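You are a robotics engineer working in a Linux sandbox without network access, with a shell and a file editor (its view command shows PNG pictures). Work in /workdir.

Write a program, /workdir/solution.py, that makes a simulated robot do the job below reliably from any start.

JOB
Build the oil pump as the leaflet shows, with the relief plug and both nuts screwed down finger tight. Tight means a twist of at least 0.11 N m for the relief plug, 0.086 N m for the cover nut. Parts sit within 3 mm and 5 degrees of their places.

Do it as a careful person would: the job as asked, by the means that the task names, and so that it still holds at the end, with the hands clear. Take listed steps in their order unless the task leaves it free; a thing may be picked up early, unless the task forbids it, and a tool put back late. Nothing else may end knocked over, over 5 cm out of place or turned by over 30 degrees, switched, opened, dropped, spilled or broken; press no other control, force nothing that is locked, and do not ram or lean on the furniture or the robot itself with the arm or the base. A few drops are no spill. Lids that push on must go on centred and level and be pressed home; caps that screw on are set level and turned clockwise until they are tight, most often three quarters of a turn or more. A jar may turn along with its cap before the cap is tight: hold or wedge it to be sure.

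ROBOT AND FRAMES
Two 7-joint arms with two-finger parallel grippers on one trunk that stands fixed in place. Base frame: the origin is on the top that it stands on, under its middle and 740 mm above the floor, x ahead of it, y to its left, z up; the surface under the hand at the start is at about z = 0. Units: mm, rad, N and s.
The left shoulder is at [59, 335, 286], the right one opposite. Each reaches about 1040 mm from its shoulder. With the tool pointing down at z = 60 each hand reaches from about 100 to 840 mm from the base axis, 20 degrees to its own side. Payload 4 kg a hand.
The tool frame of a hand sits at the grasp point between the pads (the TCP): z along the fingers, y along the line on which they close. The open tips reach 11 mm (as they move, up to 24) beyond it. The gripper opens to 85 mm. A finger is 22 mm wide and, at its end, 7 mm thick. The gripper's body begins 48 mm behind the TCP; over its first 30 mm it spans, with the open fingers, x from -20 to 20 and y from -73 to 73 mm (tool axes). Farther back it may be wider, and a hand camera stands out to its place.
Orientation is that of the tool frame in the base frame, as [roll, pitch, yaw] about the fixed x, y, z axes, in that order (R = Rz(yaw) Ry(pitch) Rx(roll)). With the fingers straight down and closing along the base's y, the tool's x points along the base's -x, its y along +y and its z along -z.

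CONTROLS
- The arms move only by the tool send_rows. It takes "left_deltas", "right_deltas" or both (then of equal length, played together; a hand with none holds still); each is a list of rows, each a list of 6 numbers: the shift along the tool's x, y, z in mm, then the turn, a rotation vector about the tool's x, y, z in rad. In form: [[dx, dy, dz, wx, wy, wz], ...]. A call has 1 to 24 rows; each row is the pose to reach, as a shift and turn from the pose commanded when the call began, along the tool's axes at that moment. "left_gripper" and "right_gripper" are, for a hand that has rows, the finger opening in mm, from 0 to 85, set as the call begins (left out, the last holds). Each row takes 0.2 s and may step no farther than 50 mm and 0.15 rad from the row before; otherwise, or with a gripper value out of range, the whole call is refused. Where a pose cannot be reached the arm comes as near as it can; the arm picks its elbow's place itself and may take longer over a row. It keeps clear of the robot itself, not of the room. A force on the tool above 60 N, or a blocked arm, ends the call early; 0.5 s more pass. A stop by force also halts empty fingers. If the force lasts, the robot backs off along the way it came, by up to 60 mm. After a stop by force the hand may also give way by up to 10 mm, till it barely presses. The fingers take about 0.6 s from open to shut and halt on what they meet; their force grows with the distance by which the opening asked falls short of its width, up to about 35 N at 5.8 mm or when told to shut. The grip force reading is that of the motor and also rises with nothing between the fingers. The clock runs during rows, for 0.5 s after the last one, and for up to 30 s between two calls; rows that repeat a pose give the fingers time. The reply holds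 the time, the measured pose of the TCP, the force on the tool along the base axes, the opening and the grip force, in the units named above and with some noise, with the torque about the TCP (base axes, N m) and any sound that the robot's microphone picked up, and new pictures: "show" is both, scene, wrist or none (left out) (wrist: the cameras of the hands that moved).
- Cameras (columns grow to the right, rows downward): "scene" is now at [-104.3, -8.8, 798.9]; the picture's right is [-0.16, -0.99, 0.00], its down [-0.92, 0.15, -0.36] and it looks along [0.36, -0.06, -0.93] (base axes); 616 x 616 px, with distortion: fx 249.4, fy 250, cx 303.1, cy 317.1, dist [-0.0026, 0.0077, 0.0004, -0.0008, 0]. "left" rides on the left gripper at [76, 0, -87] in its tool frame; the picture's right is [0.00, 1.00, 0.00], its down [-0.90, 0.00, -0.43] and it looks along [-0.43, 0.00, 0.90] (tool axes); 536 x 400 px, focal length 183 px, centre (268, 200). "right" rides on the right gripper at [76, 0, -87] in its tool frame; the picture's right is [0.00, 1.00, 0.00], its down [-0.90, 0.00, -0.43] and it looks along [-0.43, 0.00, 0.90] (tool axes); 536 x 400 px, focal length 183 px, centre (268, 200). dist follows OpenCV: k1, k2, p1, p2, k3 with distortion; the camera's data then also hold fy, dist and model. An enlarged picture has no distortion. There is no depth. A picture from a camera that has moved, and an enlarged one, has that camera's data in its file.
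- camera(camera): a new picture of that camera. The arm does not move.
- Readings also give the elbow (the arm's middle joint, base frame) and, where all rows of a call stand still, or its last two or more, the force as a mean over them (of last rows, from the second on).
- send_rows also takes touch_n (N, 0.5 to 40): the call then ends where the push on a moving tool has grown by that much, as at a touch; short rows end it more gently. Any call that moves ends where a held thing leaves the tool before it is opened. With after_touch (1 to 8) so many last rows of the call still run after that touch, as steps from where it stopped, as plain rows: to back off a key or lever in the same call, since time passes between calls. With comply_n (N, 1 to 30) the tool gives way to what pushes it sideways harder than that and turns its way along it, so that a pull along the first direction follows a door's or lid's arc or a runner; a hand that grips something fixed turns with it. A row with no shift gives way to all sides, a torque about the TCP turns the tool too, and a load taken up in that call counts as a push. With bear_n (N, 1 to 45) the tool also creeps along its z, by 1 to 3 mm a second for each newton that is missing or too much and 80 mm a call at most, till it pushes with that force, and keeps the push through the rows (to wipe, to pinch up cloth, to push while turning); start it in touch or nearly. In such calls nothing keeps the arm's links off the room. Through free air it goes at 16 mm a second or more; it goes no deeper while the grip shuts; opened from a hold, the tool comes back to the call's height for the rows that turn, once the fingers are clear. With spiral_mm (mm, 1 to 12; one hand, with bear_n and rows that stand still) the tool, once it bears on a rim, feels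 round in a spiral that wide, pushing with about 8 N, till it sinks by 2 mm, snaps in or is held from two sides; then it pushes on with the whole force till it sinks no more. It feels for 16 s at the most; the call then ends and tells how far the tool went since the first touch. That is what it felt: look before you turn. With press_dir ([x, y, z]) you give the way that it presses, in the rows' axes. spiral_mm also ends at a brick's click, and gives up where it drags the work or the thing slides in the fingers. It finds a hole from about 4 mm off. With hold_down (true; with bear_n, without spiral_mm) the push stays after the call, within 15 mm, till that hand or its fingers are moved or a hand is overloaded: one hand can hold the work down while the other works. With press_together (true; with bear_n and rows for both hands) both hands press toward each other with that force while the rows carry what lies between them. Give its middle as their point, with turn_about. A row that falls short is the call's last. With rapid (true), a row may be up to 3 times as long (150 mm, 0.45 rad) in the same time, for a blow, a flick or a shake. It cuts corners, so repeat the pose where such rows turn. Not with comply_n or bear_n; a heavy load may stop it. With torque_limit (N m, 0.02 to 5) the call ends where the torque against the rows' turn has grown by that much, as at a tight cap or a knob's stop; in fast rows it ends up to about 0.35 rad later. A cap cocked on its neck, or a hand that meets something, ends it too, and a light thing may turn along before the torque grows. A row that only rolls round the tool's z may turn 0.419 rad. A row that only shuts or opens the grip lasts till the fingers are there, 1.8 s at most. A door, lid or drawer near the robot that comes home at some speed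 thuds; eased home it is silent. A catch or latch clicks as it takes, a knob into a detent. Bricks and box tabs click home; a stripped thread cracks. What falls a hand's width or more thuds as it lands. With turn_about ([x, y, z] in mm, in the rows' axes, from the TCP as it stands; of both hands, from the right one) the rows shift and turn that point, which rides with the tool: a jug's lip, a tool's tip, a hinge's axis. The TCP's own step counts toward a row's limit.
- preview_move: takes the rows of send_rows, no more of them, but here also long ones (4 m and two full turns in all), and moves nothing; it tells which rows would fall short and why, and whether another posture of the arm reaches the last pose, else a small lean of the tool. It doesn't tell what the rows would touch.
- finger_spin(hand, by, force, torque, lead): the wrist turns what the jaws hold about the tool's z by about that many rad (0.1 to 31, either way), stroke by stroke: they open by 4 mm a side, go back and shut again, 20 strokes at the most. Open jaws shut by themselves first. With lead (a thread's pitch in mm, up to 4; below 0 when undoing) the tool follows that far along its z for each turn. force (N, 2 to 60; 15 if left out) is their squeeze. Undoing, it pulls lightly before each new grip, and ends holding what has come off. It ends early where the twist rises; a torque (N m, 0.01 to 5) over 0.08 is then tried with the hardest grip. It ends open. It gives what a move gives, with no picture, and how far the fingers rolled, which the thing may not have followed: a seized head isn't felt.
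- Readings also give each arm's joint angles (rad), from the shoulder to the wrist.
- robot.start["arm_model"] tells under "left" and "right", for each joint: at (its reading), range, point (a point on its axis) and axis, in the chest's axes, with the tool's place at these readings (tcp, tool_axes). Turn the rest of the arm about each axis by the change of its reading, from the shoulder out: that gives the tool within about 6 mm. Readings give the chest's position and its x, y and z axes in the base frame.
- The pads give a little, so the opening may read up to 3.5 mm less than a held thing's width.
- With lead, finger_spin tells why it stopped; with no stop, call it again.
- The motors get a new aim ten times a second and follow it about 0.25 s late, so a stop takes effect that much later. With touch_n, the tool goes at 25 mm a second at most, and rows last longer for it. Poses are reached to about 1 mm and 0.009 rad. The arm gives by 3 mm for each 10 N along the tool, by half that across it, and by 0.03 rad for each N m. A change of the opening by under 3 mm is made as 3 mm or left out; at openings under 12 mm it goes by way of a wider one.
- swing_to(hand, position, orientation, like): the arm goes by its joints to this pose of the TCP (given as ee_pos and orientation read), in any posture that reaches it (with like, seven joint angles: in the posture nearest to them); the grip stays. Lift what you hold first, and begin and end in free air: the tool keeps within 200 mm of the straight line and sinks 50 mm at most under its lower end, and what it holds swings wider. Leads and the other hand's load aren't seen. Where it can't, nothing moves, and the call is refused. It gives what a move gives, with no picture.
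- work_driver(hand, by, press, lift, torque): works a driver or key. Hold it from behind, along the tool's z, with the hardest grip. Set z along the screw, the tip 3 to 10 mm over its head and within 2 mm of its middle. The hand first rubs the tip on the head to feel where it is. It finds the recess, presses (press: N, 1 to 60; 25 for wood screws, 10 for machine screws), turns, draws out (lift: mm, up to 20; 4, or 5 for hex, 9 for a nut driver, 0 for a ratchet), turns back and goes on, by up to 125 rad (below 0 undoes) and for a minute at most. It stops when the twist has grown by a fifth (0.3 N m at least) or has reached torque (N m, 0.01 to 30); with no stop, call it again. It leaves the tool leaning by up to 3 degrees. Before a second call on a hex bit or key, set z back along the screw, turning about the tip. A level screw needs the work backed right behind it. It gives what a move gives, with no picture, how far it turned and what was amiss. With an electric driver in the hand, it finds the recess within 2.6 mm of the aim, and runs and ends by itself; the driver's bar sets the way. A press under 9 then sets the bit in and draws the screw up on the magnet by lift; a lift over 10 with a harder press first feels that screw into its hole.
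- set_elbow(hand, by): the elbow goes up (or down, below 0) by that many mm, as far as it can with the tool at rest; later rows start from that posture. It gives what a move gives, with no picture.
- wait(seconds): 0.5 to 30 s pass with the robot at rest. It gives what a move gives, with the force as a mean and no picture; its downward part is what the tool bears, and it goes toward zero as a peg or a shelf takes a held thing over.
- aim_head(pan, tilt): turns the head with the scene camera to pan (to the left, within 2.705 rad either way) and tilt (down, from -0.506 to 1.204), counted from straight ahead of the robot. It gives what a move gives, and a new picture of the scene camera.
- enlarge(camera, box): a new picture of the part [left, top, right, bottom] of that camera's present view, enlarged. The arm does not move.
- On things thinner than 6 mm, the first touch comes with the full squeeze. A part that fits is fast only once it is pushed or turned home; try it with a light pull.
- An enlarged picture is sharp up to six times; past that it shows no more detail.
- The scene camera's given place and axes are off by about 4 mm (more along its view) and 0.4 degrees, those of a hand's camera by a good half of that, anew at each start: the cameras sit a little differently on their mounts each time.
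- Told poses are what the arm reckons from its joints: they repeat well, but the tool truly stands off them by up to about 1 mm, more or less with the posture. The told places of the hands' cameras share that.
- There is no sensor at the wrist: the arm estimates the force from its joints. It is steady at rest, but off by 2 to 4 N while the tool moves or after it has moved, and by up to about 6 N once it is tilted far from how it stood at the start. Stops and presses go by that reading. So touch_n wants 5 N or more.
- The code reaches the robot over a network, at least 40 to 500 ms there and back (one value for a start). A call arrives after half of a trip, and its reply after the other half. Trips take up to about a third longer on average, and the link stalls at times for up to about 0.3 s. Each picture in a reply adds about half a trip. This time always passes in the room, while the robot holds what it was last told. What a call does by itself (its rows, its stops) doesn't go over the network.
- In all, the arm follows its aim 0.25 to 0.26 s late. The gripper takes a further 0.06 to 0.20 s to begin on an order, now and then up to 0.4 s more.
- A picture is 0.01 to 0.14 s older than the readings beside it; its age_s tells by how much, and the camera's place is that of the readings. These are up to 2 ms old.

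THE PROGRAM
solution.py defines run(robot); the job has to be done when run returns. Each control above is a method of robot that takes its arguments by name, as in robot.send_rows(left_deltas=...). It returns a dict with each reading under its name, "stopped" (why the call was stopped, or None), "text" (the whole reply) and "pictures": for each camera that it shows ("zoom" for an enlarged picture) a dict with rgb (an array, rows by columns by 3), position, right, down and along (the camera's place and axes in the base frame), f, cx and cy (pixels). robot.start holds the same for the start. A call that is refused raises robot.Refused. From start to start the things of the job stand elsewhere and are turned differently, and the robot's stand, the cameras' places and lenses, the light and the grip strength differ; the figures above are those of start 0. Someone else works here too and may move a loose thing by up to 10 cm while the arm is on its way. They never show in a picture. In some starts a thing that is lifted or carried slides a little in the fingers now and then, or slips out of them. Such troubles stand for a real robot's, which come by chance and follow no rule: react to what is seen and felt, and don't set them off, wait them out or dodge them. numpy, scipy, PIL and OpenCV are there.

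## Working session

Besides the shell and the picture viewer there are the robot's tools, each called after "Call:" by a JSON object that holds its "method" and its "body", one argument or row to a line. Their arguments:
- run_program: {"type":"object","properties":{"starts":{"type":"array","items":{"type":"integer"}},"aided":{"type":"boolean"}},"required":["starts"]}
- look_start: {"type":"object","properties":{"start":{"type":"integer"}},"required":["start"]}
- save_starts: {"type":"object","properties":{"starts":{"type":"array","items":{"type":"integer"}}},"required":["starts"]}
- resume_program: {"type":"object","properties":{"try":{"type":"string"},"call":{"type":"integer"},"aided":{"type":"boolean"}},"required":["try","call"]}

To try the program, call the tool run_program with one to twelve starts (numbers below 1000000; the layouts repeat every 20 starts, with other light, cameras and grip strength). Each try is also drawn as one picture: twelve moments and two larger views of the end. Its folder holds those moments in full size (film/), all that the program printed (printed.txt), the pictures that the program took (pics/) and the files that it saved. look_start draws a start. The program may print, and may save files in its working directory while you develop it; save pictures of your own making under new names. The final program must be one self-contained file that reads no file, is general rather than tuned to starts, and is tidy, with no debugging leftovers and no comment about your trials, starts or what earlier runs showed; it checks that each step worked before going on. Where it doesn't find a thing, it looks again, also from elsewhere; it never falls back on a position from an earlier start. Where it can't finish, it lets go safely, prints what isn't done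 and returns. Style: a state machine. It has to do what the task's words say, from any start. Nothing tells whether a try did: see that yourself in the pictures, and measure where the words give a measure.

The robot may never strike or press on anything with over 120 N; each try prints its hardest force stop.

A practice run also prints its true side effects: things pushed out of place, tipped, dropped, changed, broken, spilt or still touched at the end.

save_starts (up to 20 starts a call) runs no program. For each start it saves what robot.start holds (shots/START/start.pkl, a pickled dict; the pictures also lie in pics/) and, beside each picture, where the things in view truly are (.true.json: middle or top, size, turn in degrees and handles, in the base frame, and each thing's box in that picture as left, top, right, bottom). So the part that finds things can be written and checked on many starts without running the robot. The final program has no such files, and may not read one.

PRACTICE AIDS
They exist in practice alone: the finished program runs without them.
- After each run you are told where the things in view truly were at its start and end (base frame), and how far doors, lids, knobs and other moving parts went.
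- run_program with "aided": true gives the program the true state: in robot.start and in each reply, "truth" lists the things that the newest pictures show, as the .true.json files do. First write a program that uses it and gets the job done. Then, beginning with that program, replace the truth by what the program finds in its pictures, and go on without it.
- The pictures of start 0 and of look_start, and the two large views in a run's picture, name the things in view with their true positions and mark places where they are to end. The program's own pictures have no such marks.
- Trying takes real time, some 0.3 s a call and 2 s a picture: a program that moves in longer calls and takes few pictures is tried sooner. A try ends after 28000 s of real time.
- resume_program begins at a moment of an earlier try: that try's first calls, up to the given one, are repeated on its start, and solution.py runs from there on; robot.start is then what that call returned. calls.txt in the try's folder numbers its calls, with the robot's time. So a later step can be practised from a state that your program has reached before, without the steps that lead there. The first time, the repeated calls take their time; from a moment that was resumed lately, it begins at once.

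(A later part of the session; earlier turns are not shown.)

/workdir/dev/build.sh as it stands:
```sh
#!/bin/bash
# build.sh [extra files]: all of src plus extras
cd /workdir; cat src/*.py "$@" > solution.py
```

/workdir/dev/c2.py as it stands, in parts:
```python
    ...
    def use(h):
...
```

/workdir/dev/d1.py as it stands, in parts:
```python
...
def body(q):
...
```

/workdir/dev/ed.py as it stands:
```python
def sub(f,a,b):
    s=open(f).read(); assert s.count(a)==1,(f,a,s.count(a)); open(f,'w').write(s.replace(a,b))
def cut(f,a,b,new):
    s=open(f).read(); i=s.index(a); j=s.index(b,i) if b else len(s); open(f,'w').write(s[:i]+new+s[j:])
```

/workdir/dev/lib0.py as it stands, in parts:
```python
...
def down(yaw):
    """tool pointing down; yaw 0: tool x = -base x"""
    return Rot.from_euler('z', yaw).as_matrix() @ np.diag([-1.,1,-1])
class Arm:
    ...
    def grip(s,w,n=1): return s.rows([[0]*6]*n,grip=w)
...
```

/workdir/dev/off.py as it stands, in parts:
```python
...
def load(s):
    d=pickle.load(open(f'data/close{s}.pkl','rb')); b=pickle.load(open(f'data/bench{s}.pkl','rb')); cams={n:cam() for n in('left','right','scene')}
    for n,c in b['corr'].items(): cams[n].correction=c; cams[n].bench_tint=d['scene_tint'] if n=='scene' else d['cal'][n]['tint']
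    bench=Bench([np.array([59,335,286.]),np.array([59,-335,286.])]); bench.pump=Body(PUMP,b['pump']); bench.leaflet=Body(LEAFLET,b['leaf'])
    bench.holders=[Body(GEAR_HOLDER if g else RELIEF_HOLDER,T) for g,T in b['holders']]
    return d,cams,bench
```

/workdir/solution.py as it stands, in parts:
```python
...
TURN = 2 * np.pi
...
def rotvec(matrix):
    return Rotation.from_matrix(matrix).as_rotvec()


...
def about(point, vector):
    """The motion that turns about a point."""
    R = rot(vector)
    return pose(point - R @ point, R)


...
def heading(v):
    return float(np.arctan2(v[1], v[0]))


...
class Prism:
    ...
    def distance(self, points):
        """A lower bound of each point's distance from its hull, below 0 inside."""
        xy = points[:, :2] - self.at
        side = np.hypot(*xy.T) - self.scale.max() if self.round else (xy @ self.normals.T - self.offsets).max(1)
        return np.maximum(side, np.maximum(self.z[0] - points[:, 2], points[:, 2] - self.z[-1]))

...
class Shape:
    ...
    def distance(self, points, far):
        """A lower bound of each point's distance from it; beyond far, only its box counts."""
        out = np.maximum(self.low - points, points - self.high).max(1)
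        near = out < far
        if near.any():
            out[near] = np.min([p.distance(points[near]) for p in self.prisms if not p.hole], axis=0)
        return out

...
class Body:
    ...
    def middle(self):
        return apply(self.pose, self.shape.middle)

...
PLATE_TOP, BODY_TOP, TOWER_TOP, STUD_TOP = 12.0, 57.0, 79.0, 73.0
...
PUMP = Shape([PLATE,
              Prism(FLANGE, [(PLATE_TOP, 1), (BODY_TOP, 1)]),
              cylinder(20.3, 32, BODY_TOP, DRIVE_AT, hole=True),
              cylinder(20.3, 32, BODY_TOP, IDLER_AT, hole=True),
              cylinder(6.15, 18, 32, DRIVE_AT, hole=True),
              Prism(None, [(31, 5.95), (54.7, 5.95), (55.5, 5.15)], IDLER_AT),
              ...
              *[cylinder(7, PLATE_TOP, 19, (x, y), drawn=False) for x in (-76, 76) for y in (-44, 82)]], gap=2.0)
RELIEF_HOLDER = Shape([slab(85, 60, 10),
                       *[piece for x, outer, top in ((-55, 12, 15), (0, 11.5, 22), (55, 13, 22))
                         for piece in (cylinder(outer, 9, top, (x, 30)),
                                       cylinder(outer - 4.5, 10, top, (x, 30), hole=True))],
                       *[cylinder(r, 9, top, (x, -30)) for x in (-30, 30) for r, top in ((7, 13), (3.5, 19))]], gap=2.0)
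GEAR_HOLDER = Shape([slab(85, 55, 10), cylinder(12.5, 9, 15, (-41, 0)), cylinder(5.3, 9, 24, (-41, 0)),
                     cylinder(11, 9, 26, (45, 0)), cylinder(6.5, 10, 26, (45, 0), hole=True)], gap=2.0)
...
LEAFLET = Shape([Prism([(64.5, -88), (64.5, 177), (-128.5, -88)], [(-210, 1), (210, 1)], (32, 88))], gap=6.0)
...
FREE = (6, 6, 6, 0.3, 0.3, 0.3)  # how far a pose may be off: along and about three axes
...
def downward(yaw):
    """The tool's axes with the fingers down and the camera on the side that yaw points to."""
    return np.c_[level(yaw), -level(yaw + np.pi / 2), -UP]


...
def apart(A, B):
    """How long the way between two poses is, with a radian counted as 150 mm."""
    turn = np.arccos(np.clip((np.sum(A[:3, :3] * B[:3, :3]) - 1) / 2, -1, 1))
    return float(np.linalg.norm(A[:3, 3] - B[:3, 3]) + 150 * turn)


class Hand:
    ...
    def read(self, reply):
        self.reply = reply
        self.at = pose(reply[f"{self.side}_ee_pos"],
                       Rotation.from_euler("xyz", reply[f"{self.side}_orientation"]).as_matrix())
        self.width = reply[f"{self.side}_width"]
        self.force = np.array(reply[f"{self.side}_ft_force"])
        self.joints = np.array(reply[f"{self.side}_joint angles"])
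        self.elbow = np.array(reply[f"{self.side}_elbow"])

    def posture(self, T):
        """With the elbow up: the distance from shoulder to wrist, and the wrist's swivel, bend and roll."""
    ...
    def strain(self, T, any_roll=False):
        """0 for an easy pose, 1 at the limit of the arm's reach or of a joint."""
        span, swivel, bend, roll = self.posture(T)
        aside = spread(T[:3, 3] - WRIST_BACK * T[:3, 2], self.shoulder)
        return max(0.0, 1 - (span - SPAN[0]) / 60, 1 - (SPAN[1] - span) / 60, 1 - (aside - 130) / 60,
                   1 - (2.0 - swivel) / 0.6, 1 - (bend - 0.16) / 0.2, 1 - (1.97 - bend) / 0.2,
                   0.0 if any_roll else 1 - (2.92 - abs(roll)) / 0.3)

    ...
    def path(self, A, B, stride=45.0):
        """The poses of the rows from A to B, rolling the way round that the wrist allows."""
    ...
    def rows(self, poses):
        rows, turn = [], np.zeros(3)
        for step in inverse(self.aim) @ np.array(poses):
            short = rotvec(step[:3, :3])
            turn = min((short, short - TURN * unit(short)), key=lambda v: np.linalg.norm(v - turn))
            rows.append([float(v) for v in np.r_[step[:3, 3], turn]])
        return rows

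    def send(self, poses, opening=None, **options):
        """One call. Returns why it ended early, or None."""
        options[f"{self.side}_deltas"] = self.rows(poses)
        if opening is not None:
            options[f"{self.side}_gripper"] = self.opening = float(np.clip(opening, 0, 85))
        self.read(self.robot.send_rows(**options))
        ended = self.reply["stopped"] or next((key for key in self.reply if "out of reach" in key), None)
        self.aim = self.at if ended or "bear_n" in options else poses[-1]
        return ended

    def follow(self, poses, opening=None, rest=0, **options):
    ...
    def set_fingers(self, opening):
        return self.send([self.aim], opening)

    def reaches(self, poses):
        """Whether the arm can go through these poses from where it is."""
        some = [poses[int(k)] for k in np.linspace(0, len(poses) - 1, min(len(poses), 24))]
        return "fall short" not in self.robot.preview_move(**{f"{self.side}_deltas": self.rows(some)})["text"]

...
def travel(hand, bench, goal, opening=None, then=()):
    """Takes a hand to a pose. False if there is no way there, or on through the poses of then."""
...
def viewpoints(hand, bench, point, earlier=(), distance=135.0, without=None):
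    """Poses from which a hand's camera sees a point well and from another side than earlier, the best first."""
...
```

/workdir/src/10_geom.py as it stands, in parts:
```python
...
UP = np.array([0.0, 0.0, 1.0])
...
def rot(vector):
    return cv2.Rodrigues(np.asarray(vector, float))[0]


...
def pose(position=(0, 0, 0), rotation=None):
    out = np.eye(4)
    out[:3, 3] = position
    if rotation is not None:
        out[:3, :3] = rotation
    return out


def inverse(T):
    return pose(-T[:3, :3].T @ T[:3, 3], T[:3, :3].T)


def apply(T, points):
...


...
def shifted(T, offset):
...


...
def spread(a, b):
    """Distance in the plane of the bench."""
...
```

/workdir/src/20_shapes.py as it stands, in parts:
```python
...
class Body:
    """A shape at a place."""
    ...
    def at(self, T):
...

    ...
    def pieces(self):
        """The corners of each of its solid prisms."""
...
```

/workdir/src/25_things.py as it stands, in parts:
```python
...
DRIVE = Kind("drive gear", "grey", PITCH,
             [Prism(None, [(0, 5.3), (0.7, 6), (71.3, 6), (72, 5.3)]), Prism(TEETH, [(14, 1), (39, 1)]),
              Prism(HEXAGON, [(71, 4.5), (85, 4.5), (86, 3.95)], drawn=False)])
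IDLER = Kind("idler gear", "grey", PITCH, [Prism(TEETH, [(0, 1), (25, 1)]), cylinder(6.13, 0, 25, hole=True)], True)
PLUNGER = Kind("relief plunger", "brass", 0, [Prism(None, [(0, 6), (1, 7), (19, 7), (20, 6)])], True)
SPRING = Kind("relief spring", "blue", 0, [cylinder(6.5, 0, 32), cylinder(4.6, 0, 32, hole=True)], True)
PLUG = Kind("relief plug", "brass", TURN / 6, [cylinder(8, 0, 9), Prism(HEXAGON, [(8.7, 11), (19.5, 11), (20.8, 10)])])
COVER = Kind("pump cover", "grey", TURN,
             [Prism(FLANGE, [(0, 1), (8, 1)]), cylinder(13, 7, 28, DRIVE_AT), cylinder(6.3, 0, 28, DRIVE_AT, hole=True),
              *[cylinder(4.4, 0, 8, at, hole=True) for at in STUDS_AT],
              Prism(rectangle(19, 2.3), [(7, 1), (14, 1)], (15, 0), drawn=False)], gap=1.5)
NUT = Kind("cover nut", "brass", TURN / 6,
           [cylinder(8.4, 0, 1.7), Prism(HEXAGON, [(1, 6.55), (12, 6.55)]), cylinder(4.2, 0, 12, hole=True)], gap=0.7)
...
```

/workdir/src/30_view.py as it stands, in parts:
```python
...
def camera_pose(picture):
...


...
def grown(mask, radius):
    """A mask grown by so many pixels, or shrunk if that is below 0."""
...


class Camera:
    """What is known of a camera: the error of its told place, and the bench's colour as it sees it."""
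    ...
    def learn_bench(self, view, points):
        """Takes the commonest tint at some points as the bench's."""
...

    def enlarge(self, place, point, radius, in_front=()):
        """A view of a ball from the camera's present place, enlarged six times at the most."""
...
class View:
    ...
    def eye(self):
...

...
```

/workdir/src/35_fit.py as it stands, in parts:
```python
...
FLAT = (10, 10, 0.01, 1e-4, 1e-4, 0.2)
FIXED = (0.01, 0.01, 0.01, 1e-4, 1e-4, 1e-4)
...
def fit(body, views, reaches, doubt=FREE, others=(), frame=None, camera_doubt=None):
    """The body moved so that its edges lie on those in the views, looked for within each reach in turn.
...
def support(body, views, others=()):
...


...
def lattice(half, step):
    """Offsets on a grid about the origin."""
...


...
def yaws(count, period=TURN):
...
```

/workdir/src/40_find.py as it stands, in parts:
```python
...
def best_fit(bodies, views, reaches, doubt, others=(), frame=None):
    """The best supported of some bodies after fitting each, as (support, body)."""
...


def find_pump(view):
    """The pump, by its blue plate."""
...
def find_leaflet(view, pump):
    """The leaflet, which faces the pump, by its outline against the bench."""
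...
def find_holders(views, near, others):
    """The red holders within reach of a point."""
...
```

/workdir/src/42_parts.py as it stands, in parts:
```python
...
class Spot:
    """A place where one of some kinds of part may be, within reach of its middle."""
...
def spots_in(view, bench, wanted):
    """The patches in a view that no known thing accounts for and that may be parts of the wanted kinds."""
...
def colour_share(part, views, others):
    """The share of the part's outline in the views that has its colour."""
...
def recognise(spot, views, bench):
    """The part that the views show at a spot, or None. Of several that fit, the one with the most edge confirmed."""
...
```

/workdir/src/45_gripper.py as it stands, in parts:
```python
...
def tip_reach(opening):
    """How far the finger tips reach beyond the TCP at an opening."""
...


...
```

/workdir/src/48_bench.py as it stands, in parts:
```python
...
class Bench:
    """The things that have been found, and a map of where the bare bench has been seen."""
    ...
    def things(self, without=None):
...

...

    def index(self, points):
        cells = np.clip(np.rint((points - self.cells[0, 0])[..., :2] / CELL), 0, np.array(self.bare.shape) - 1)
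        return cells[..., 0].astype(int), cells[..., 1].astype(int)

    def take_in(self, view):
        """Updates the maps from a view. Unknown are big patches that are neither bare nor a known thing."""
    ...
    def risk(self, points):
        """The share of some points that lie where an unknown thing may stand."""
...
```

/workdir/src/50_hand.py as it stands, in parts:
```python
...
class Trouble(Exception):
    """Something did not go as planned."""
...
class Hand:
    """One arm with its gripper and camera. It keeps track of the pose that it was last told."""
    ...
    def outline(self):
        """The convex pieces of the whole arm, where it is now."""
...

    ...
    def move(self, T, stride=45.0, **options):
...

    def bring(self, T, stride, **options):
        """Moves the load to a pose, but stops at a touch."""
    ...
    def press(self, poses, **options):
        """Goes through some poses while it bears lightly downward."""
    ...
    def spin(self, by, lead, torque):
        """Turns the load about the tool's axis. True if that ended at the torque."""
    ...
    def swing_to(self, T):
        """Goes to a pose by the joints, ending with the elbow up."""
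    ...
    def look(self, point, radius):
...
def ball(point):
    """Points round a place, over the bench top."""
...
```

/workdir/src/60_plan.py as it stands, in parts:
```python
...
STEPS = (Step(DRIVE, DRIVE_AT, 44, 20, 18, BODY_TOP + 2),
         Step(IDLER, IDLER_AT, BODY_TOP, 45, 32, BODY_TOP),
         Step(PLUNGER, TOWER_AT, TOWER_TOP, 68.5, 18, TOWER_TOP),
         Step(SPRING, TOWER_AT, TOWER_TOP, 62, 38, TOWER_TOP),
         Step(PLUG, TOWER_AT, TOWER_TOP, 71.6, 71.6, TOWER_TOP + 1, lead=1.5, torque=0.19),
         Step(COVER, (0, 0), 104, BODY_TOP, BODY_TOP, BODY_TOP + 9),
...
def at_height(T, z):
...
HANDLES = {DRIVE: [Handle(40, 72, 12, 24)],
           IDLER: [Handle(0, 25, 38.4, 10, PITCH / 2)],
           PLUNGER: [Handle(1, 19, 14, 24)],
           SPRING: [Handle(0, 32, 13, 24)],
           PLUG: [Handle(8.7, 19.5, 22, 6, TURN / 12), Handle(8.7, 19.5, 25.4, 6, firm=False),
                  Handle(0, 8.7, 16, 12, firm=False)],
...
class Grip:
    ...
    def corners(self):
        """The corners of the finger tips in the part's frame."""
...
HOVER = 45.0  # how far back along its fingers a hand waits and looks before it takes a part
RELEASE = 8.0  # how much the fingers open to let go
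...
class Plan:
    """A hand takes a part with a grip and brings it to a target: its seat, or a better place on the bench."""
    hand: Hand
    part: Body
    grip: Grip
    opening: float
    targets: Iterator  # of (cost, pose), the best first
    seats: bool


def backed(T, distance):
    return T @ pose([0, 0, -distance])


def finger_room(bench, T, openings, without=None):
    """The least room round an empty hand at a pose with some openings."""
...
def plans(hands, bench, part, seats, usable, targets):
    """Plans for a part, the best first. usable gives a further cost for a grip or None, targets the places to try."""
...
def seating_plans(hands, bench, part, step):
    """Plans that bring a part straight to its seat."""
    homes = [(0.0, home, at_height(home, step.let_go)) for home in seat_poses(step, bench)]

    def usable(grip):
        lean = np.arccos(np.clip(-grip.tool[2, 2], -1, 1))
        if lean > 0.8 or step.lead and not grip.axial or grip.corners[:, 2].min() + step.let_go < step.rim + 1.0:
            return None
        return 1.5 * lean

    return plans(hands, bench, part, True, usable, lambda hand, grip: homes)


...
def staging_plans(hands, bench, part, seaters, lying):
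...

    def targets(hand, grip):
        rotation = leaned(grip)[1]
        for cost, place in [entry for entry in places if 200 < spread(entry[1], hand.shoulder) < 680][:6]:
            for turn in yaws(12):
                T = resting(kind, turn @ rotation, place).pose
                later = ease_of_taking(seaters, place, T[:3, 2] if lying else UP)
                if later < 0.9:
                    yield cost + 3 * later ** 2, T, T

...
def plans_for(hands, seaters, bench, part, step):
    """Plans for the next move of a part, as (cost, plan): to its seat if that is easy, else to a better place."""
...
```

```bash
cd /workdir && cat > src/65_close.py <<'E'
# ----------------------------------------------------------------------------- measuring at close range

CAMERA_DOUBT = (2, 2, 3, 0.004, 0.004, 0.004)
HEAD_DOUBT = (4, 4, 6, 0.007, 0.007, 0.007)
RESTING = (3, 3, 0.3, 0.01, 0.01, 0.15)
GRIPPED = (0.5, 0.2, 1.0, 0.004, 0.02, 0.02)  # in the tool's axes
SLID = (3, 0.3, 4, 0.005, 0.2, 0.1)
SEATED = (0.5, 0.5, 3, 0.01, 0.01, 0.2)


def calibrate(pump, views):
    """The pump as some views of one hand's camera show it. Corrects that camera's place on its mount."""
    pump = fit(pump, views, (10, 6, 4), FLAT)
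    for reaches in ((4, 3, 2, 1), (1, 0.6, 0.5)):
        pump = fit(pump, views, reaches, FLAT, camera_doubt=CAMERA_DOUBT)
    return pump


def find_in_hand(hand, view, others):
    """The load as a view shows it, where it was gripped or else slid along the pads, as (support, body)."""
    held, pads = hand.held, hand.at @ pose(UP * (tip_reach(hand.width) - 8))
    firm = best_fit([held], [view], (1.2, 0.8, 0.6), GRIPPED, others, pads)
    slides = itertools.product((-4, 0, 4), (-2, 2, 6, 10), (-0.25, 0, 0.25))
    guesses = [held.at(pads @ pose([x, 0, z], rot([0, turn, 0])) @ inverse(pads) @ held.pose) for x, z, turn in slides]
    slid = best_fit(guesses, [view], CLOSE, SLID, others, pads)
    return slid if slid[0] > firm[0] + 0.06 else firm


def find_in_seat(step, home, views, others):
    """A part at or over its seat, as (support, body)."""
    kind = step.kind
    turns = yaws(8, kind.period) if kind.period and kind is not COVER else [np.eye(3)]
    heights = np.arange(0, step.entry - step.home + 3, 1.5)[:, None] * UP
    guesses = search(kind, [home[:3, :3] @ turn for turn in turns], home[:3, 3], heights, views, 1.0, others,
                     keep=3, colour=kind.colour)
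    return best_fit([Body(kind, home)] + guesses, views, (1.5, 1.0, 0.8, 0.6), SEATED, others)


E
cat > src/70_job.py <<'E'
# ----------------------------------------------------------------------------- the job

HEAD_AIMS = ((0.0, 1.1), (0.45, 1.0), (-0.45, 1.0))
MOST_TROUBLES = 10  # for one step


class State(Enum):
    START = auto()
    SURVEY = auto()
    MAP = auto()
    CALIBRATE = auto()
    FIND = auto()
    SEARCH = auto()
    PLAN = auto()
    GRASP = auto()
    CARRY = auto()
    SET_DOWN = auto()
    SEAT = auto()
    SCREW = auto()
    CHECK = auto()
    RECOVER = auto()
    FINISH = auto()
    END = auto()


class Job:
    """The state machine. Each state is the method of its name, and returns the next state."""

    def __init__(self, robot):
        self.robot = robot
        self.hands = [Hand(robot, side) for side in ("left", "right")]
        self.hand = None  # the hand at work; any other is parked
        self.scene = Camera(robot, "scene")
        self.bench = Bench([hand.shoulder for hand in self.hands])
        self.steps = list(STEPS)  # those that are still to do
        self.head_aims = itertools.cycle(HEAD_AIMS)
        self.overview = []  # the newest views of the scene camera: a wide one, then enlarged ones
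        self.spots = []  # where a part may be
        self.searches = []  # places to look over from above; None for a new survey
        self.plan = self.target = None
        self.unreachable = []  # grasps that the arm could not get to, as (hand, pose)
        self.troubles = 0

    @property
    def step(self):
        return self.steps[0]

    def run(self):
        state = State.START
        while state is not State.END:
            try:
                state = getattr(self, state.name.lower())()
            except (Trouble, self.robot.Refused) as trouble:
                print(f"Trouble in {state.name}: {trouble}")
                self.troubles += 1
                if state is State.FINISH:
                    break
                state = State.RECOVER if self.troubles <= MOST_TROUBLES else State.FINISH
        undone = ", ".join(step.kind.name for step in self.steps)
        print(f"Not done: {undone}." if undone else "The pump is built.")

    # ------------------------------------------------------------------------- getting to know the bench

    def start(self):
        for hand in self.hands:
            hand.move(at_height(hand.aim, 400))
        for hand in sorted(self.hands, key=lambda hand: -abs(hand.at[1, 3])):
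            hand.swing_to(hand.parking)
        return State.SURVEY

    def survey(self):
        """Takes pictures of the whole bench, with the arms out of the way."""
        self.use(None)
        pan, tilt = next(self.head_aims)
        place = camera_pose(self.robot.aim_head(pan=pan, tilt=tilt)["pictures"]["scene"])
        arms = [piece for hand in self.hands for piece in hand.outline()]
        arms += [piece for body in self.bench.robot for piece in body.pieces()]
        wide = self.scene.enlarge(place, np.array([330.0, 0, 0]), 800, arms)
        self.scene.learn_bench(wide, lattice((150, 500, 0), 10) + [270, 0, 0])
        if not self.bench.pump:
            quality, pump = find_pump(wide)
            if quality < 0.3:
                raise Trouble("the pump is not in view")
            self.bench.pump = pump
        middles = [apply(self.bench.pump.pose, [x, y, 0]) for x in (-320, 20, 360) for y in (-100, 220)]
        self.overview = [wide] + [self.scene.enlarge(place, middle, 225, arms) for middle in middles]
        return State.MAP

    def map(self):
        """Finds what stands round the pump in the pictures of the survey."""
        bench, (wide, *tiles) = self.bench, self.overview
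        bench.leaflet = find_leaflet(wide, bench.pump)[1] or bench.leaflet
        bench.holders = find_holders(tiles, bench.pump.middle, [body for body in (bench.pump, bench.leaflet) if body])
        bench.take_in(wide)
        if not all(hand.calibrated for hand in self.hands):
            return State.CALIBRATE
        self.note_spots(tiles)
        return State.FIND

    def calibrate(self):
        """Measures the pump with each hand's camera, which tells how that camera and the scene camera sit."""
        bench = self.bench
        for hand in [hand for hand in self.hands if not hand.calibrated]:
            self.use(hand)
            views = self.views_of(ball(apply(bench.pump.pose, [0, 10, 45])), 90, 4, distance=110, without=bench.pump)
            bare = grown(bench.bare, -4) & (np.linalg.norm(bench.cells - bench.pump.middle, axis=2) < 300)
            hand.camera.learn_bench(hand.look(bench.pump.middle, 400), bench.cells[bare])
            pump = calibrate(bench.pump, views)
            if support(pump, views) < 0.5:
                raise Trouble(f"the {hand.side} camera does not make out the pump")
            if any(other.calibrated for other in self.hands):
                hand.bias = pump.middle - bench.pump.middle
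                hand.aim = hand.at = shifted(hand.at, -hand.bias)
            else:
                told = self.overview[0].told
                self.scene.correction = inverse(told) @ pump.pose @ inverse(bench.pump.pose) @ told
                fit(pump, self.overview[1:], (4, 3, 2, 1.5, 1), FIXED, camera_doubt=HEAD_DOUBT)
                bench.pump = pump
            hand.calibrated = True
        self.search_round(bench.pump.middle)
        return State.MAP

    # ------------------------------------------------------------------------- finding the parts

    def find(self):
        """Looks closely at the likeliest spot, till all parts that are still needed are known."""
        bench, missing = self.bench, self.missing()
        self.spots = [spot for spot in self.spots if set(spot.kinds) & missing and not bench.accounts_for(spot.middle)]
        if not self.spots:
            return State.SEARCH if missing else State.PLAN
        spot = max(self.spots, key=lambda spot: spot.merit + (COVER in spot.kinds) - spread(spot.middle, self.hand.at[:3, 3]) / 2000)
        self.spots = [other for other in self.spots if other.kinds != spot.kinds or spread(other.middle, spot.middle) > 14]
        radius = max(kind.radius for kind in spot.kinds) + spot.reach + 8
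        part = recognise(spot, self.views_of(ball(spot.middle), radius, 3, choose=True), bench)
        if part:
            bench.parts = [other for other in bench.parts if spread(other.middle, part.middle) > 8] + [part]
        if bench.risk(part.middle + lattice((120, 120, 0), 20)) if part else False:
            bench.take_in(self.hand.look(part.middle, 400))
        return State.FIND

    def search(self):
        """Looks over another piece of the bench for the parts that are missing."""
        if not self.searches:
            return State.PLAN if any(part.shape is self.step.kind for part in self.bench.parts) else State.FINISH
        place = self.searches.pop(0)
        if place is None:
            return State.SURVEY
        if isinstance(place, Spot):
            self.spots.append(place)
        else:
            self.note_spots(self.views_of(ball(place), 150, 1, choose=True, distance=200, slant=0.0))
        return State.FIND

    def missing(self):
        known = [part.shape for part in self.bench.parts]
        needed = [step.kind for step in self.steps]
        return {kind for kind in needed if known.count(kind) < needed.count(kind)}

    def note_spots(self, views):
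        self.spots += [spot for view in views for spot in spots_in(view, self.bench, self.missing())]

    def search_round(self, point, first=()):
        """Sets out the search: some places, then all round the pump, the nearest to a point first."""
        pump = self.bench.pump
        plate = [Spot((SPRING,), apply(pump.pose, [x, 62, 28]), 1.0, 36.0) for x in (-48, 48)]
        places = [place for place in lattice((340, 510, 0), 170) + pump.middle * [1, 1, 0]
                  if place[0] > 60 and spread(place, pump.middle) < 540]
        places.sort(key=lambda place: spread(place, point))
        self.searches = [*first, None, *plate, *places, None]

    # ------------------------------------------------------------------------- moving a part

    def plan(self):
        raise NotImplementedError
E
echo
```

```text
(no output)
```

```bash
cd /workdir && cat > /tmp/edit2.py <<'E'
exec(open('dev/ed.py').read())
f='src/70_job.py'
s=open(f).read().replace('    PLAN = auto()','    CHOOSE = auto()').replace('State.PLAN','State.CHOOSE'); open(f,'w').write(s)
cut(f,'''        spot = max(self.spots''','''    def search(self)''','''        spot = max(self.spots, key=self.promise)
        self.spots = [other for other in self.spots if other.kinds != spot.kinds or spread(other.middle, spot.middle) > 14]
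        radius = max(kind.radius for kind in spot.kinds) + spot.reach + 8
        part = recognise(spot, self.views_of(ball(spot.middle), radius, 3), bench)
        if part:
            bench.parts = [other for other in bench.parts if spread(other.middle, part.middle) > 8] + [part]
            if bench.risk(part.middle + lattice((120, 120, 0), 20)):
                bench.take_in(self.hand.look(part.middle, 400))
        return State.FIND

''')
sub(f,'''150, 1, choose=True, distance=200, slant=0.0))''','''150, 1, distance=200, slant=0.0))''')
sub(f,'''            self.use(hand)
            views = self.views_of(ball(apply(bench.pump.pose, [0, 10, 45])), 90, 4, distance=110, without=bench.pump)
''','''            middle = ball(apply(bench.pump.pose, [0, 10, 45]))
            views = self.views_of(middle, 90, 4, hand, distance=110, without=bench.pump)
''')
sub(f,'''    def note_spots(''','''    def promise(self, spot):
        """The cover comes first, since its pieces look like gears; then likely spots near the hand."""
        return (COVER in spot.kinds) + spot.merit - (spread(spot.middle, self.hand.at[:3, 3]) / 2000 if self.hand else 0)

    def note_spots(''')
cut(f,'    def plan(self):',None,'''    def choose(self):
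        """Chooses the hand, the grip and the place for the next move of a part."""
        bench, step = self.bench, self.step
        upright = bench.pump.pose @ pose([*step.at, 95], downward(0))
        seaters = [hand for hand in self.hands if not step.lead or hand.strain(upright, any_roll=True) < 1]
        ranked = [(hand, float(hand is not self.hand)) for hand in self.hands]

        def untried(plan):
            return not any(hand is plan.hand and apart(T, plan.grasp) < 45 for hand, T in self.unreachable)

        options = []
        for part in [part for part in bench.parts if part.shape is step.kind]:
            entries = plans_for(ranked, seaters, bench, part, step)
            options += itertools.islice((entry for entry in entries if untried(entry[1])), 1)
        if not options:
            bench.parts = [part for part in bench.parts if part.shape is not step.kind]
            raise Trouble(f"there is no way to take the {step.kind.name}")
        self.plan = min(options, key=lambda entry: entry[0])[1]
        return State.GRASP

    def grasp(self):
        """Makes sure that the part is still there, and takes it."""
        bench, plan, hand, name = self.bench, self.plan, self.plan.hand, self.step.kind.name
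        self.use(hand)
        if not travel(hand, bench, backed(plan.grasp, HOVER), plan.opening, then=[plan.grasp]):
            self.unreachable.append((hand, plan.grasp))
            return State.CHOOSE
        bench.parts.remove(plan.part)
        view = hand.look(plan.part.middle, plan.part.shape.radius + 12)
        quality, plan.part = best_fit([plan.part], [view], CLOSE, RESTING, bench.near(plan.part.middle, 80))
        if quality < 0.4:
            raise Trouble(f"the {name} is no longer where it was")
        near = backed(plan.grasp, HOVER - 10)
        if hand.follow([near] + hand.path(near, plan.grasp, 10), rest=3, touch_n=8):
            raise Trouble(f"the fingers met something on their way to the {name}")
        aside = (inverse(plan.grasp) @ hand.at)[:3, 3] * [1, 0, 1]
        hand.set_fingers(0)
        if not -4.0 < hand.width - plan.grip.width < 2.5:
            hand.set_fingers(plan.opening)
            raise Trouble(f"the fingers did not close on the {name}")
        hand.load = plan.part.at(shifted(inverse(plan.grip.tool), -aside))
        on_thread = self.step.lead and plan.seats and self.step.entered(plan.part, bench.pump)
        return State.SCREW if on_thread else State.CARRY

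    def carry(self):
        """Takes the part to just over its seat, or over the place where it is to be put down."""
        hand = self.hand
        for _, self.target in itertools.islice(self.plan.targets, 8):
            over = at_height(self.target, self.step.hover) if self.plan.seats else shifted(self.target, 15 * UP)
            end = at_height(self.target, self.step.let_go) if self.plan.seats else self.target
            to_tool = inverse(hand.load.pose)
            if travel(hand, self.bench, over @ to_tool, then=[end @ to_tool]):
                return State.SEAT if self.plan.seats else State.SET_DOWN
        self.unreachable.append((hand, self.plan.grasp))
        raise Trouble(f"there is no way to carry the {self.step.kind.name} on")

    def set_down(self):
        """Puts the part down on the bench, to be taken anew."""
        hand, part = self.hand, self.plan.part.at(self.target)
        self.look_at_load(hand.held.middle)
        hand.bring(shifted(self.target, 0.3 * UP), 5)
        if hand.held.lowest > part.lowest + 8:
            raise Trouble(f"something is in the way under the {part.shape.name}")
        self.let_go()
        self.spots.append(Spot((part.shape,), part.middle, 2.0, 16.0))
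        self.search_round(part.middle, [part.middle])
        return State.FIND

    # ------------------------------------------------------------------------- fitting a part

    def seat(self):
        """Lowers the part into its seat; a threaded one is given its first turn."""
        hand, step = self.hand, self.step
        for _ in range(3):
            home = self.line_up()
            hand.bring(at_height(home, step.entry + 2.5), 4)
            entered = self.start_thread() if step.lead else self.insert(home)
            if entered or not hand.holding:
                break
            hand.move(shifted(hand.aim, UP * (step.hover - hand.held.pose[2, 3])), 10, rest=3)
        else:
            raise Trouble(f"the {step.kind.name} does not go in")
        if step.lead and hand.holding:
            return State.SCREW
        self.let_go()
        return State.CHECK

    def line_up(self):
        """Measures the part and the pump in one picture and brings them in line. Returns the part's pose at home."""
        hand, bench, step = self.hand, self.bench, self.step
        for _ in range(3):
            view = self.look_at_load(at_height(self.target, step.rim)[:3, 3])
            pump = fit(bench.pump, [view], (1.5, 1.0, 0.6), NEARLY_FIXED, [hand.held] + bench.seated, self.target)
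            home = pump.pose @ inverse(bench.pump.pose) @ self.target
            over = at_height(home, step.hover)
            if apart(hand.held.pose, over) < 5:
                break
            hand.move(over @ inverse(hand.load.pose), 10, rest=3)
        return home

    def look_at_load(self, point):
        """A view of the load and of a point under it. Notes how the load sits in the fingers."""
        hand, held = self.hand, self.hand.held
        view = hand.look((held.middle + point) / 2, max(held.shape.radius + 20, 55))
        quality, held = find_in_hand(hand, view, self.bench.near(point, 80))
        if not hand.holding:
            raise Trouble(f"the {held.shape.name} has left the fingers")
        if quality > 0.35:
            hand.load = held.at(inverse(hand.at) @ held.pose)
        return view

    def insert(self, home):
        """Lowers the part as far as the fingers can follow, feeling for the way if it meets an edge."""
        hand, step = self.hand, self.step
        to_tool, openings = inverse(hand.load.pose), (self.plan.grip.width, self.plan.grip.width + RELEASE)
        depth = next((z for z in np.arange(step.home, step.let_go)
                      if finger_room(self.bench, at_height(home, z) @ to_tool, openings) > 2), step.let_go)
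        bottom = at_height(home, depth - (depth == step.home))
        hand.bring(bottom, 5)
        for twisting in (step.kind is COVER, step.kind is not COVER):
            if hand.held.pose[2, 3] < step.let_go + 3.5 or not hand.holding:
                break
            if not twisting:
                hand.press([hand.aim] * 3, spiral_mm=3)
            elif step.kind in (IDLER, COVER):
                axis, size = apply(hand.held.pose, HANDLES[step.kind][0].at + (0,)), 0.03 if step.kind is COVER else 0.12
                hand.press([about(axis, UP * size * np.sin(t)) @ hand.aim for t in np.linspace(0, TURN, 21)])
            hand.bring(bottom, 5)
        return hand.held.pose[2, 3] < step.let_go + 3.5

    def start_thread(self):
        """Sets the part on its thread, turns it half round and tries it with a light pull."""
        hand = self.hand
        hand.press([hand.aim] * 5)
        hand.press([hand.aim @ pose(rotation=rot(UP * turn)) for turn in np.linspace(0.25, 3.5, 14)])
        seated = hand.aim
        caught = hand.move(shifted(seated, 5 * UP), 1, touch_n=TOUCH)
        if caught:
            hand.move(seated)
        return bool(caught)

    def screw(self):
        """Turns the part till it is tight. If it binds too high up, it is undone and set on anew."""
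        hand, step = self.hand, self.step
        while hand.held.pose[2, 3] > step.home - 4:
            height = hand.at[2, 3]
            if hand.spin(24.0, step.lead, step.torque):
                break
            if hand.at[2, 3] > height - 0.5:
                raise Trouble(f"the {step.kind.name} does not go down")
        else:
            self.let_go()
            raise Trouble(f"the {step.kind.name} does not get tight")
        self.let_go()
        return State.CHECK

    def check(self):
        """Looks whether the part is home."""
        bench, step = self.bench, self.step
        part = Body(step.kind, at_height(self.target, step.home))
        upper = apply(part.pose, step.kind.points[step.kind.points[:, 2] > step.kind.middle[2]][::5])
        in_bore = step.kind in (PLUNGER, SPRING)
        others = bench.things()
        bench.seated.append(part)
        try:
            views = self.views_of(upper, step.kind.radius + 12, 1 if in_bore else 2, self.hand, without=part,
                                  slant=0.0 if in_bore else 0.45)
        finally:
            bench.seated.remove(part)
        quality, part = find_in_seat(step, part.pose, views, others)
        if quality < 0.3:
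            raise Trouble(f"the {step.kind.name} is not in its seat")
        if part.pose[2, 3] > step.home + 2.5:
            bench.parts.append(part)
            raise Trouble(f"the {step.kind.name} is not home")
        bench.seated.append(part)
        self.steps.pop(0)
        self.troubles, self.unreachable = 0, []
        return State.FIND if self.steps else State.FINISH

    # ------------------------------------------------------------------------- when things go wrong, and the end

    def recover(self):
        """Puts a part that is still held back where it was; else draws back and looks for it."""
        hand = self.hand
        if not all(hand.calibrated for hand in self.hands):
            return State.SURVEY
        if hand and hand.holding:
            self.plan.seats, self.plan.targets = False, iter([(0.0, self.plan.part.pose)])
            return State.CARRY
        if hand:
            hand.load = None
            hand.move(backed(hand.aim, HOVER), 15)
            self.search_round(hand.at[:3, 3], [hand.at[:3, 3] * [1, 1, 0]])
        return State.FIND

    def finish(self):
        """Sets down what is still held, and parks the hands."""
        if self.hand and self.hand.holding:
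            held = self.hand.held
            self.hand.bring(shifted(held.pose, -UP * held.lowest), 10)
            self.let_go()
        self.use(None)
        return State.END

    # ------------------------------------------------------------------------- shared by the states

    def use(self, hand):
        """Parks the hand at work, unless it is the one that is wanted."""
        last, self.hand = self.hand, hand
        if last and last is not hand and not travel(last, self.bench, last.parking):
            last.move(at_height(last.aim, 400))
            last.swing_to(last.parking)

    def let_go(self):
        hand = self.hand
        hand.set_fingers(self.plan.grip.width + RELEASE)
        hand.load = None
        hand.move(backed(hand.aim, HOVER), 15)

    def views_of(self, points, radius, count, hand=None, **options):
        """Views of some points from different sides, by a given hand or else by the one that is best placed."""
        def ease(hand):
            return next(viewpoints(hand, self.bench, points, **options), (np.inf,))[0] + (hand is not self.hand)

        self.use(hand or min(self.hands, key=ease))
        views = []
        for _ in range(count):
            choices = itertools.islice(viewpoints(self.hand, self.bench, points, views, **options), 0, 40, 5)
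            if any(travel(self.hand, self.bench, T, 85.0) for _, T in choices):
                views.append(self.hand.look(points.mean(0), radius))
        if not views:
            raise Trouble("no hand gets a view of the place")
        return views


def run(robot):
    Job(robot).run()
''')
f='src/60_plan.py'
sub(f,'''in N m

''','''in N m

    @property
    def hover(self):
        """Where it is lined up."""
        return max(self.entry, BODY_TOP) + 7

    def entered(self, part, pump):
        """Whether a part sits in the mouth of its seat or deeper."""
        foot = apply(inverse(pump.pose), part.pose[:3, 3])
        return spread(foot, self.at) < 2 and self.home - 2 < foot[2] < self.entry + 1

''')
sub(f,'''    seats: bool

''','''    seats: bool

    @property
    def grasp(self):
        return self.part.pose @ self.grip.tool

''')
sub(f,'''    return plans(hands, bench, part, True, usable, lambda hand, grip: homes)''','''    def targets(hand, grip):
        """For a thread, those with the wrist wound back."""
        return [entry for entry in homes if not step.lead or hand.roll_sign * hand.posture(entry[2] @ grip.tool)[3] < -1.1]

    return plans(hands, bench, part, True, usable, targets)''')
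f='src/48_bench.py'
sub(f,'''    def index(self''','''    def accounts_for(self, point):
        """Whether a known part lies at a place."""
        return any(part.distance(np.r_[point[:2], part.lowest + 4][None])[0] < 4 for part in self.parts)

    def index(self''')
f='src/65_close.py'
sub(f,'RESTING = ','NEARLY_FIXED = (1.2, 1.2, 0.01, 1e-4, 1e-4, 0.003)\nRESTING = ')
import glob
for f in glob.glob('src/*.py'):
    s=open(f).read().rstrip('\n'); open(f,'w').write(s+('\n' if 'job' in f else '\n\n' if 'head' in f else '\n\n\n'))
E
python3 /tmp/edit2.py
cat > dev/hook.py <<'E'

# ---- development hooks
import pickle,time,os,traceback
np.set_printoptions(precision=2,suppress=True,linewidth=220)
CLK=[0.0,0]; JOB=[]
def log(*a): open('log.txt','a').write(f'{CLK[0]:6.1f} '+' '.join(f'{x:.2f}' if isinstance(x,float) else str(x) for x in a)+'\n')
VIEWS=[]
_enl=Camera.enlarge
def _enlarge(self,place,point,radius,in_front=()):
    v=_enl(self,place,point,radius,in_front); v.n=len(VIEWS); VIEWS.append(0); return v
Camera.enlarge=_enlarge
def pk(v): return dict(pic={k:x for k,x in v.picture.items() if k!='rgb'},png=cv2.imencode('.png',v.rgb)[1],told=v.told,clear=np.packbits(v.clear),cam=v.camera.name,corr=v.camera.correction,tint=v.camera.bench_tint,n=v.n)
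SH={PUMP:'PUMP',LEAFLET:'LEAFLET',GEAR_HOLDER:'GEAR_HOLDER',RELIEF_HOLDER:'RELIEF_HOLDER',DRIVE:'DRIVE',IDLER:'IDLER',PLUNGER:'PLUNGER',SPRING:'SPRING',PLUG:'PLUG',COVER:'COVER',NUT:'NUT'}
def pb(b): return b and (SH[b.shape],b.pose)
def pbench():
    b=JOB[0].bench; return dict(pump=pb(b.pump),leaflet=pb(b.leaflet),holders=[pb(x) for x in b.holders],parts=[pb(x) for x in b.parts],seated=[pb(x) for x in b.seated],unknown=np.packbits(b.unknown),bare=np.packbits(b.bare))
def dump(tag,views,bodies,**more):
    pickle.dump(dict(tag=tag,views=[pk(v) for v in views],bodies=[pb(b) for b in bodies],bench=pbench(),**more),open(f'v{views[0].n:03d}_{tag}.pkl','wb'))
def deg(R): return np.degrees(rotvec(R))
def desc(b): return b and f'{b.shape.name.split()[-1]} {b.middle} t{np.degrees(np.arccos(np.clip(b.axis[2],-1,1))):.0f}'
_read=Hand.read
def _rd(self,reply):
    _read(self,reply); CLK[0]=reply['clock']
    for k in reply:
        if any(w in k for w in('sound','hear','left the','micro')): log('  !!',k,reply[k])
Hand.read=_rd
def _reaches(self,poses):
    some = [poses[int(k)] for k in np.linspace(0, len(poses) - 1, min(len(poses), 24))]
    t=self.robot.preview_move(**{f"{self.side}_deltas": self.rows(some)})["text"]
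    if 'fall short' in t: log('  PREVIEW',poses[-1][:3,3],t[:260].replace('\n',' '))
    return 'fall short' not in t
Hand.reaches=_reaches
_send=Hand.send
def _sd(self,poses,opening=None,**o):
    e=_send(self,poses,opening,**o)
    if e or o or self.load:
        d=inverse(poses[-1])@self.at; x=[f'{k}: {v}' for k,v in self.reply.items() if not k.startswith(('left_','right_','chest','head','text','clock','pictures','truth','stopped'))]
        foot=apply(inverse(JOB[0].bench.pump.pose),self.held.pose[:3,3]) if self.load else self.at[:3,3]
        log('   send',len(poses),','.join(o),'foot' if self.load else 'at',foot,'err',d[:3,3],deg(d[:3,:3]),'w',float(self.width),'F',np.array(self.reply[f'{self.side}_ft_force']),(e or '')[:90],*x)
    return e
Hand.send=_sd
_spin=Hand.spin
def _sp(self,*a):
    r=_spin(self,*a); log('   spin',a,'foot',apply(inverse(JOB[0].bench.pump.pose),self.held.pose[:3,3]),'tilt',float(np.degrees(np.arccos(-self.at[2,2]))),'w',float(self.width),self.reply.get('fingers rolled'),self.reply.get('strokes'),self.reply['stopped']); return r
Hand.spin=_sp
_rec=recognise
def recognise(spot,views,bench):
    b=_rec(spot,views,bench); log('  spot',views[0].n,spot.kinds[0].name.split()[-1],spot.middle,float(spot.merit),'->',desc(b),support(b,views,bench.near(b.middle,80)) if b else '')
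    dump('rec',views,[b],spot=([SH[k] for k in spot.kinds],spot.middle,spot.merit,spot.reach)); return b
_cal=calibrate
def calibrate(p,views):
    b=_cal(p,views); c=views[0].camera.correction; log('  cal',views[0].n,b.pose[:3,3],float(np.degrees(heading(b.pose[:3,0]))),support(b,views),c[:3,3],deg(c[:3,:3])); dump('cal',views,[b]); return b
_fih=find_in_hand
def find_in_hand(hand,view,others):
    q,b=_fih(hand,view,others); h=hand.held; A=hand.at[:3,:3]
    log('  in hand',view.n,q,support(h,[view],others),'shift',(b.middle-h.middle)@A,'turn',deg(b.pose[:3,:3]@h.pose[:3,:3].T)@A); dump('hand',[view],[b,h],at=hand.at,width=hand.width); return q,b
_fis=find_in_seat
def find_in_seat(step,home,views,others):
    q,b=_fis(step,home,views,others); d=inverse(JOB[0].bench.pump.pose)@b.pose
    log('  in seat',views[0].n,q,d[:3,3]-[*step.at,step.home],'turn',deg(b.pose[:3,:3]@home[:3,:3].T),'colour',colour_share(b,views,others)); dump('seat',views,[b],home=home,step=STEPS.index(step)); return q,b
_bf=best_fit
def best_fit(bodies,views,reaches,doubt,others=(),frame=None):
    q,b=_bf(bodies,views,reaches,doubt,others,frame)
    if doubt is RESTING: log('  hover',views[0].n,q,b.middle-bodies[0].middle,deg(b.pose[:3,:3]@bodies[0].pose[:3,:3].T)); dump('hover',views,[b,bodies[0]])
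    return q,b
_fit=fit
def fit(body,views,reaches,doubt=FREE,others=(),frame=None,camera_doubt=None):
    b=_fit(body,views,reaches,doubt,others,frame,camera_doubt)
    if doubt is NEARLY_FIXED: log('  pump',support(b,views,others),(b.pose@inverse(body.pose)@frame-frame)[:3,3],deg(b.pose[:3,:3]@body.pose[:3,:3].T)[2:])
    return b
_ns=Job.note_spots
def _note(self,views):
    n=len(self.spots); _ns(self,views); log('  spots',views[0].n,[(s.kinds[0].name.split()[-1][:5],*map(int,s.middle[:2]),round(float(s.merit),1)) for s in self.spots[n:]][:24]); dump('spots',views,[])
Job.note_spots=_note
def _wrap(name):
    f=getattr(Job,name)
    def g(self):
        if name not in('find','search'): log(name.upper(),self.steps[0].kind.name if self.steps else '',self.hand and self.hand.side)
        try: r=f(self)
        except Exception as e:
            log('TROUBLE',name,repr(e)[:300])
            if not isinstance(e,(Trouble,self.robot.Refused)): log(traceback.format_exc())
            raise
        if name=='choose':
            p=self.plan; T=p.grasp; log('  plan',p.hand.side,'seat' if p.seats else 'STAGE',desc(p.part),'lean',float(np.degrees(np.arccos(np.clip(-T[2,2],-1,1)))),'w',p.grip.width,float(p.opening),'tips',float(p.grip.corners[:,2].min()))
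        return r
    setattr(Job,name,g)
for _s in State:
    if _s is not State.END: _wrap(_s.name.lower())
def run(robot):
    t0=time.time(); j=Job(robot); JOB.append(j); j.run(); print(f'clock {CLK[0]:.0f} views {len(VIEWS)} real {time.time()-t0:.0f}')
E
dev/build.sh dev/hook.py && python3 -c "import solution" && python3 -m pyflakes solution.py 2>&1 | head
```

```text
python3.13: No module named pyflakes
```

Call:
{"method": "run_program", "body": {
  "starts": [0]
}}

```text
start 0: the program ran to its end; ended at 655 s after 322 calls; force stops 0; side effects: none; picture: runs/020_start0/film.png
truly, at the start (base frame, mm): drive gear middle [188.0, 187.0, 43.0], turned -170.0 degrees; idler gear middle [290.0, 37.0, 13.0], turned 164.0 degrees; relief plunger middle [183.0, -181.0, 10.0], turned -166.0 degrees; relief spring middle [440.0, -20.0, 16.0], turned 156.0 degrees; pump cover middle [540.0, 78.0, 14.0], turned 136.0 degrees; relief plug middle [375.0, -215.0, 11.0], turned -99.0 degrees; cover nut middle [165.0, 30.0, 6.0], turned -73.0 degrees; cover nut middle [376.0, -382.0, 6.0], turned -76.0 degrees; leaflet middle [581.0, -255.0, 133.0], turned -89.0 degrees; relief valve holder middle [295.0, -285.0, 11.0], turned -90.0 degrees; pump gear holder middle [272.0, 141.0, 13.0], turned -77.0 degrees; oil filter middle [680.0, 330.0, 55.0], turned -90.0 degrees; engine oil bottle middle [670.0, 450.0, 112.0], turned -82.0 degrees; brake cleaner can middle [680.0, -600.0, 108.0], turned -70.0 degrees
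truly, at the end (base frame, mm): drive gear middle [300.0, -54.0, 61.0], turned 165.0 degrees; idler gear middle [300.0, -87.0, 45.0], turned 140.0 degrees; relief plunger middle [365.0, -70.0, 78.0], turned -132.0 degrees; relief spring middle [440.0, -20.0, 16.0], turned 156.0 degrees; pump cover middle [540.0, 78.0, 14.0], turned 136.0 degrees; relief plug middle [375.0, -215.0, 11.0], turned -99.0 degrees; cover nut middle [165.0, 30.0, 6.0], turned -73.0 degrees; cover nut middle [376.0, -382.0, 6.0], turned -76.0 degrees
Trouble in CHECK: the relief plunger is not home
Trouble in GRASP: the fingers did not close on the relief plunger
Not done: relief plunger, relief spring, relief plug, pump cover, cover nut, cover nut.
clock 648 views 100 real 753
```

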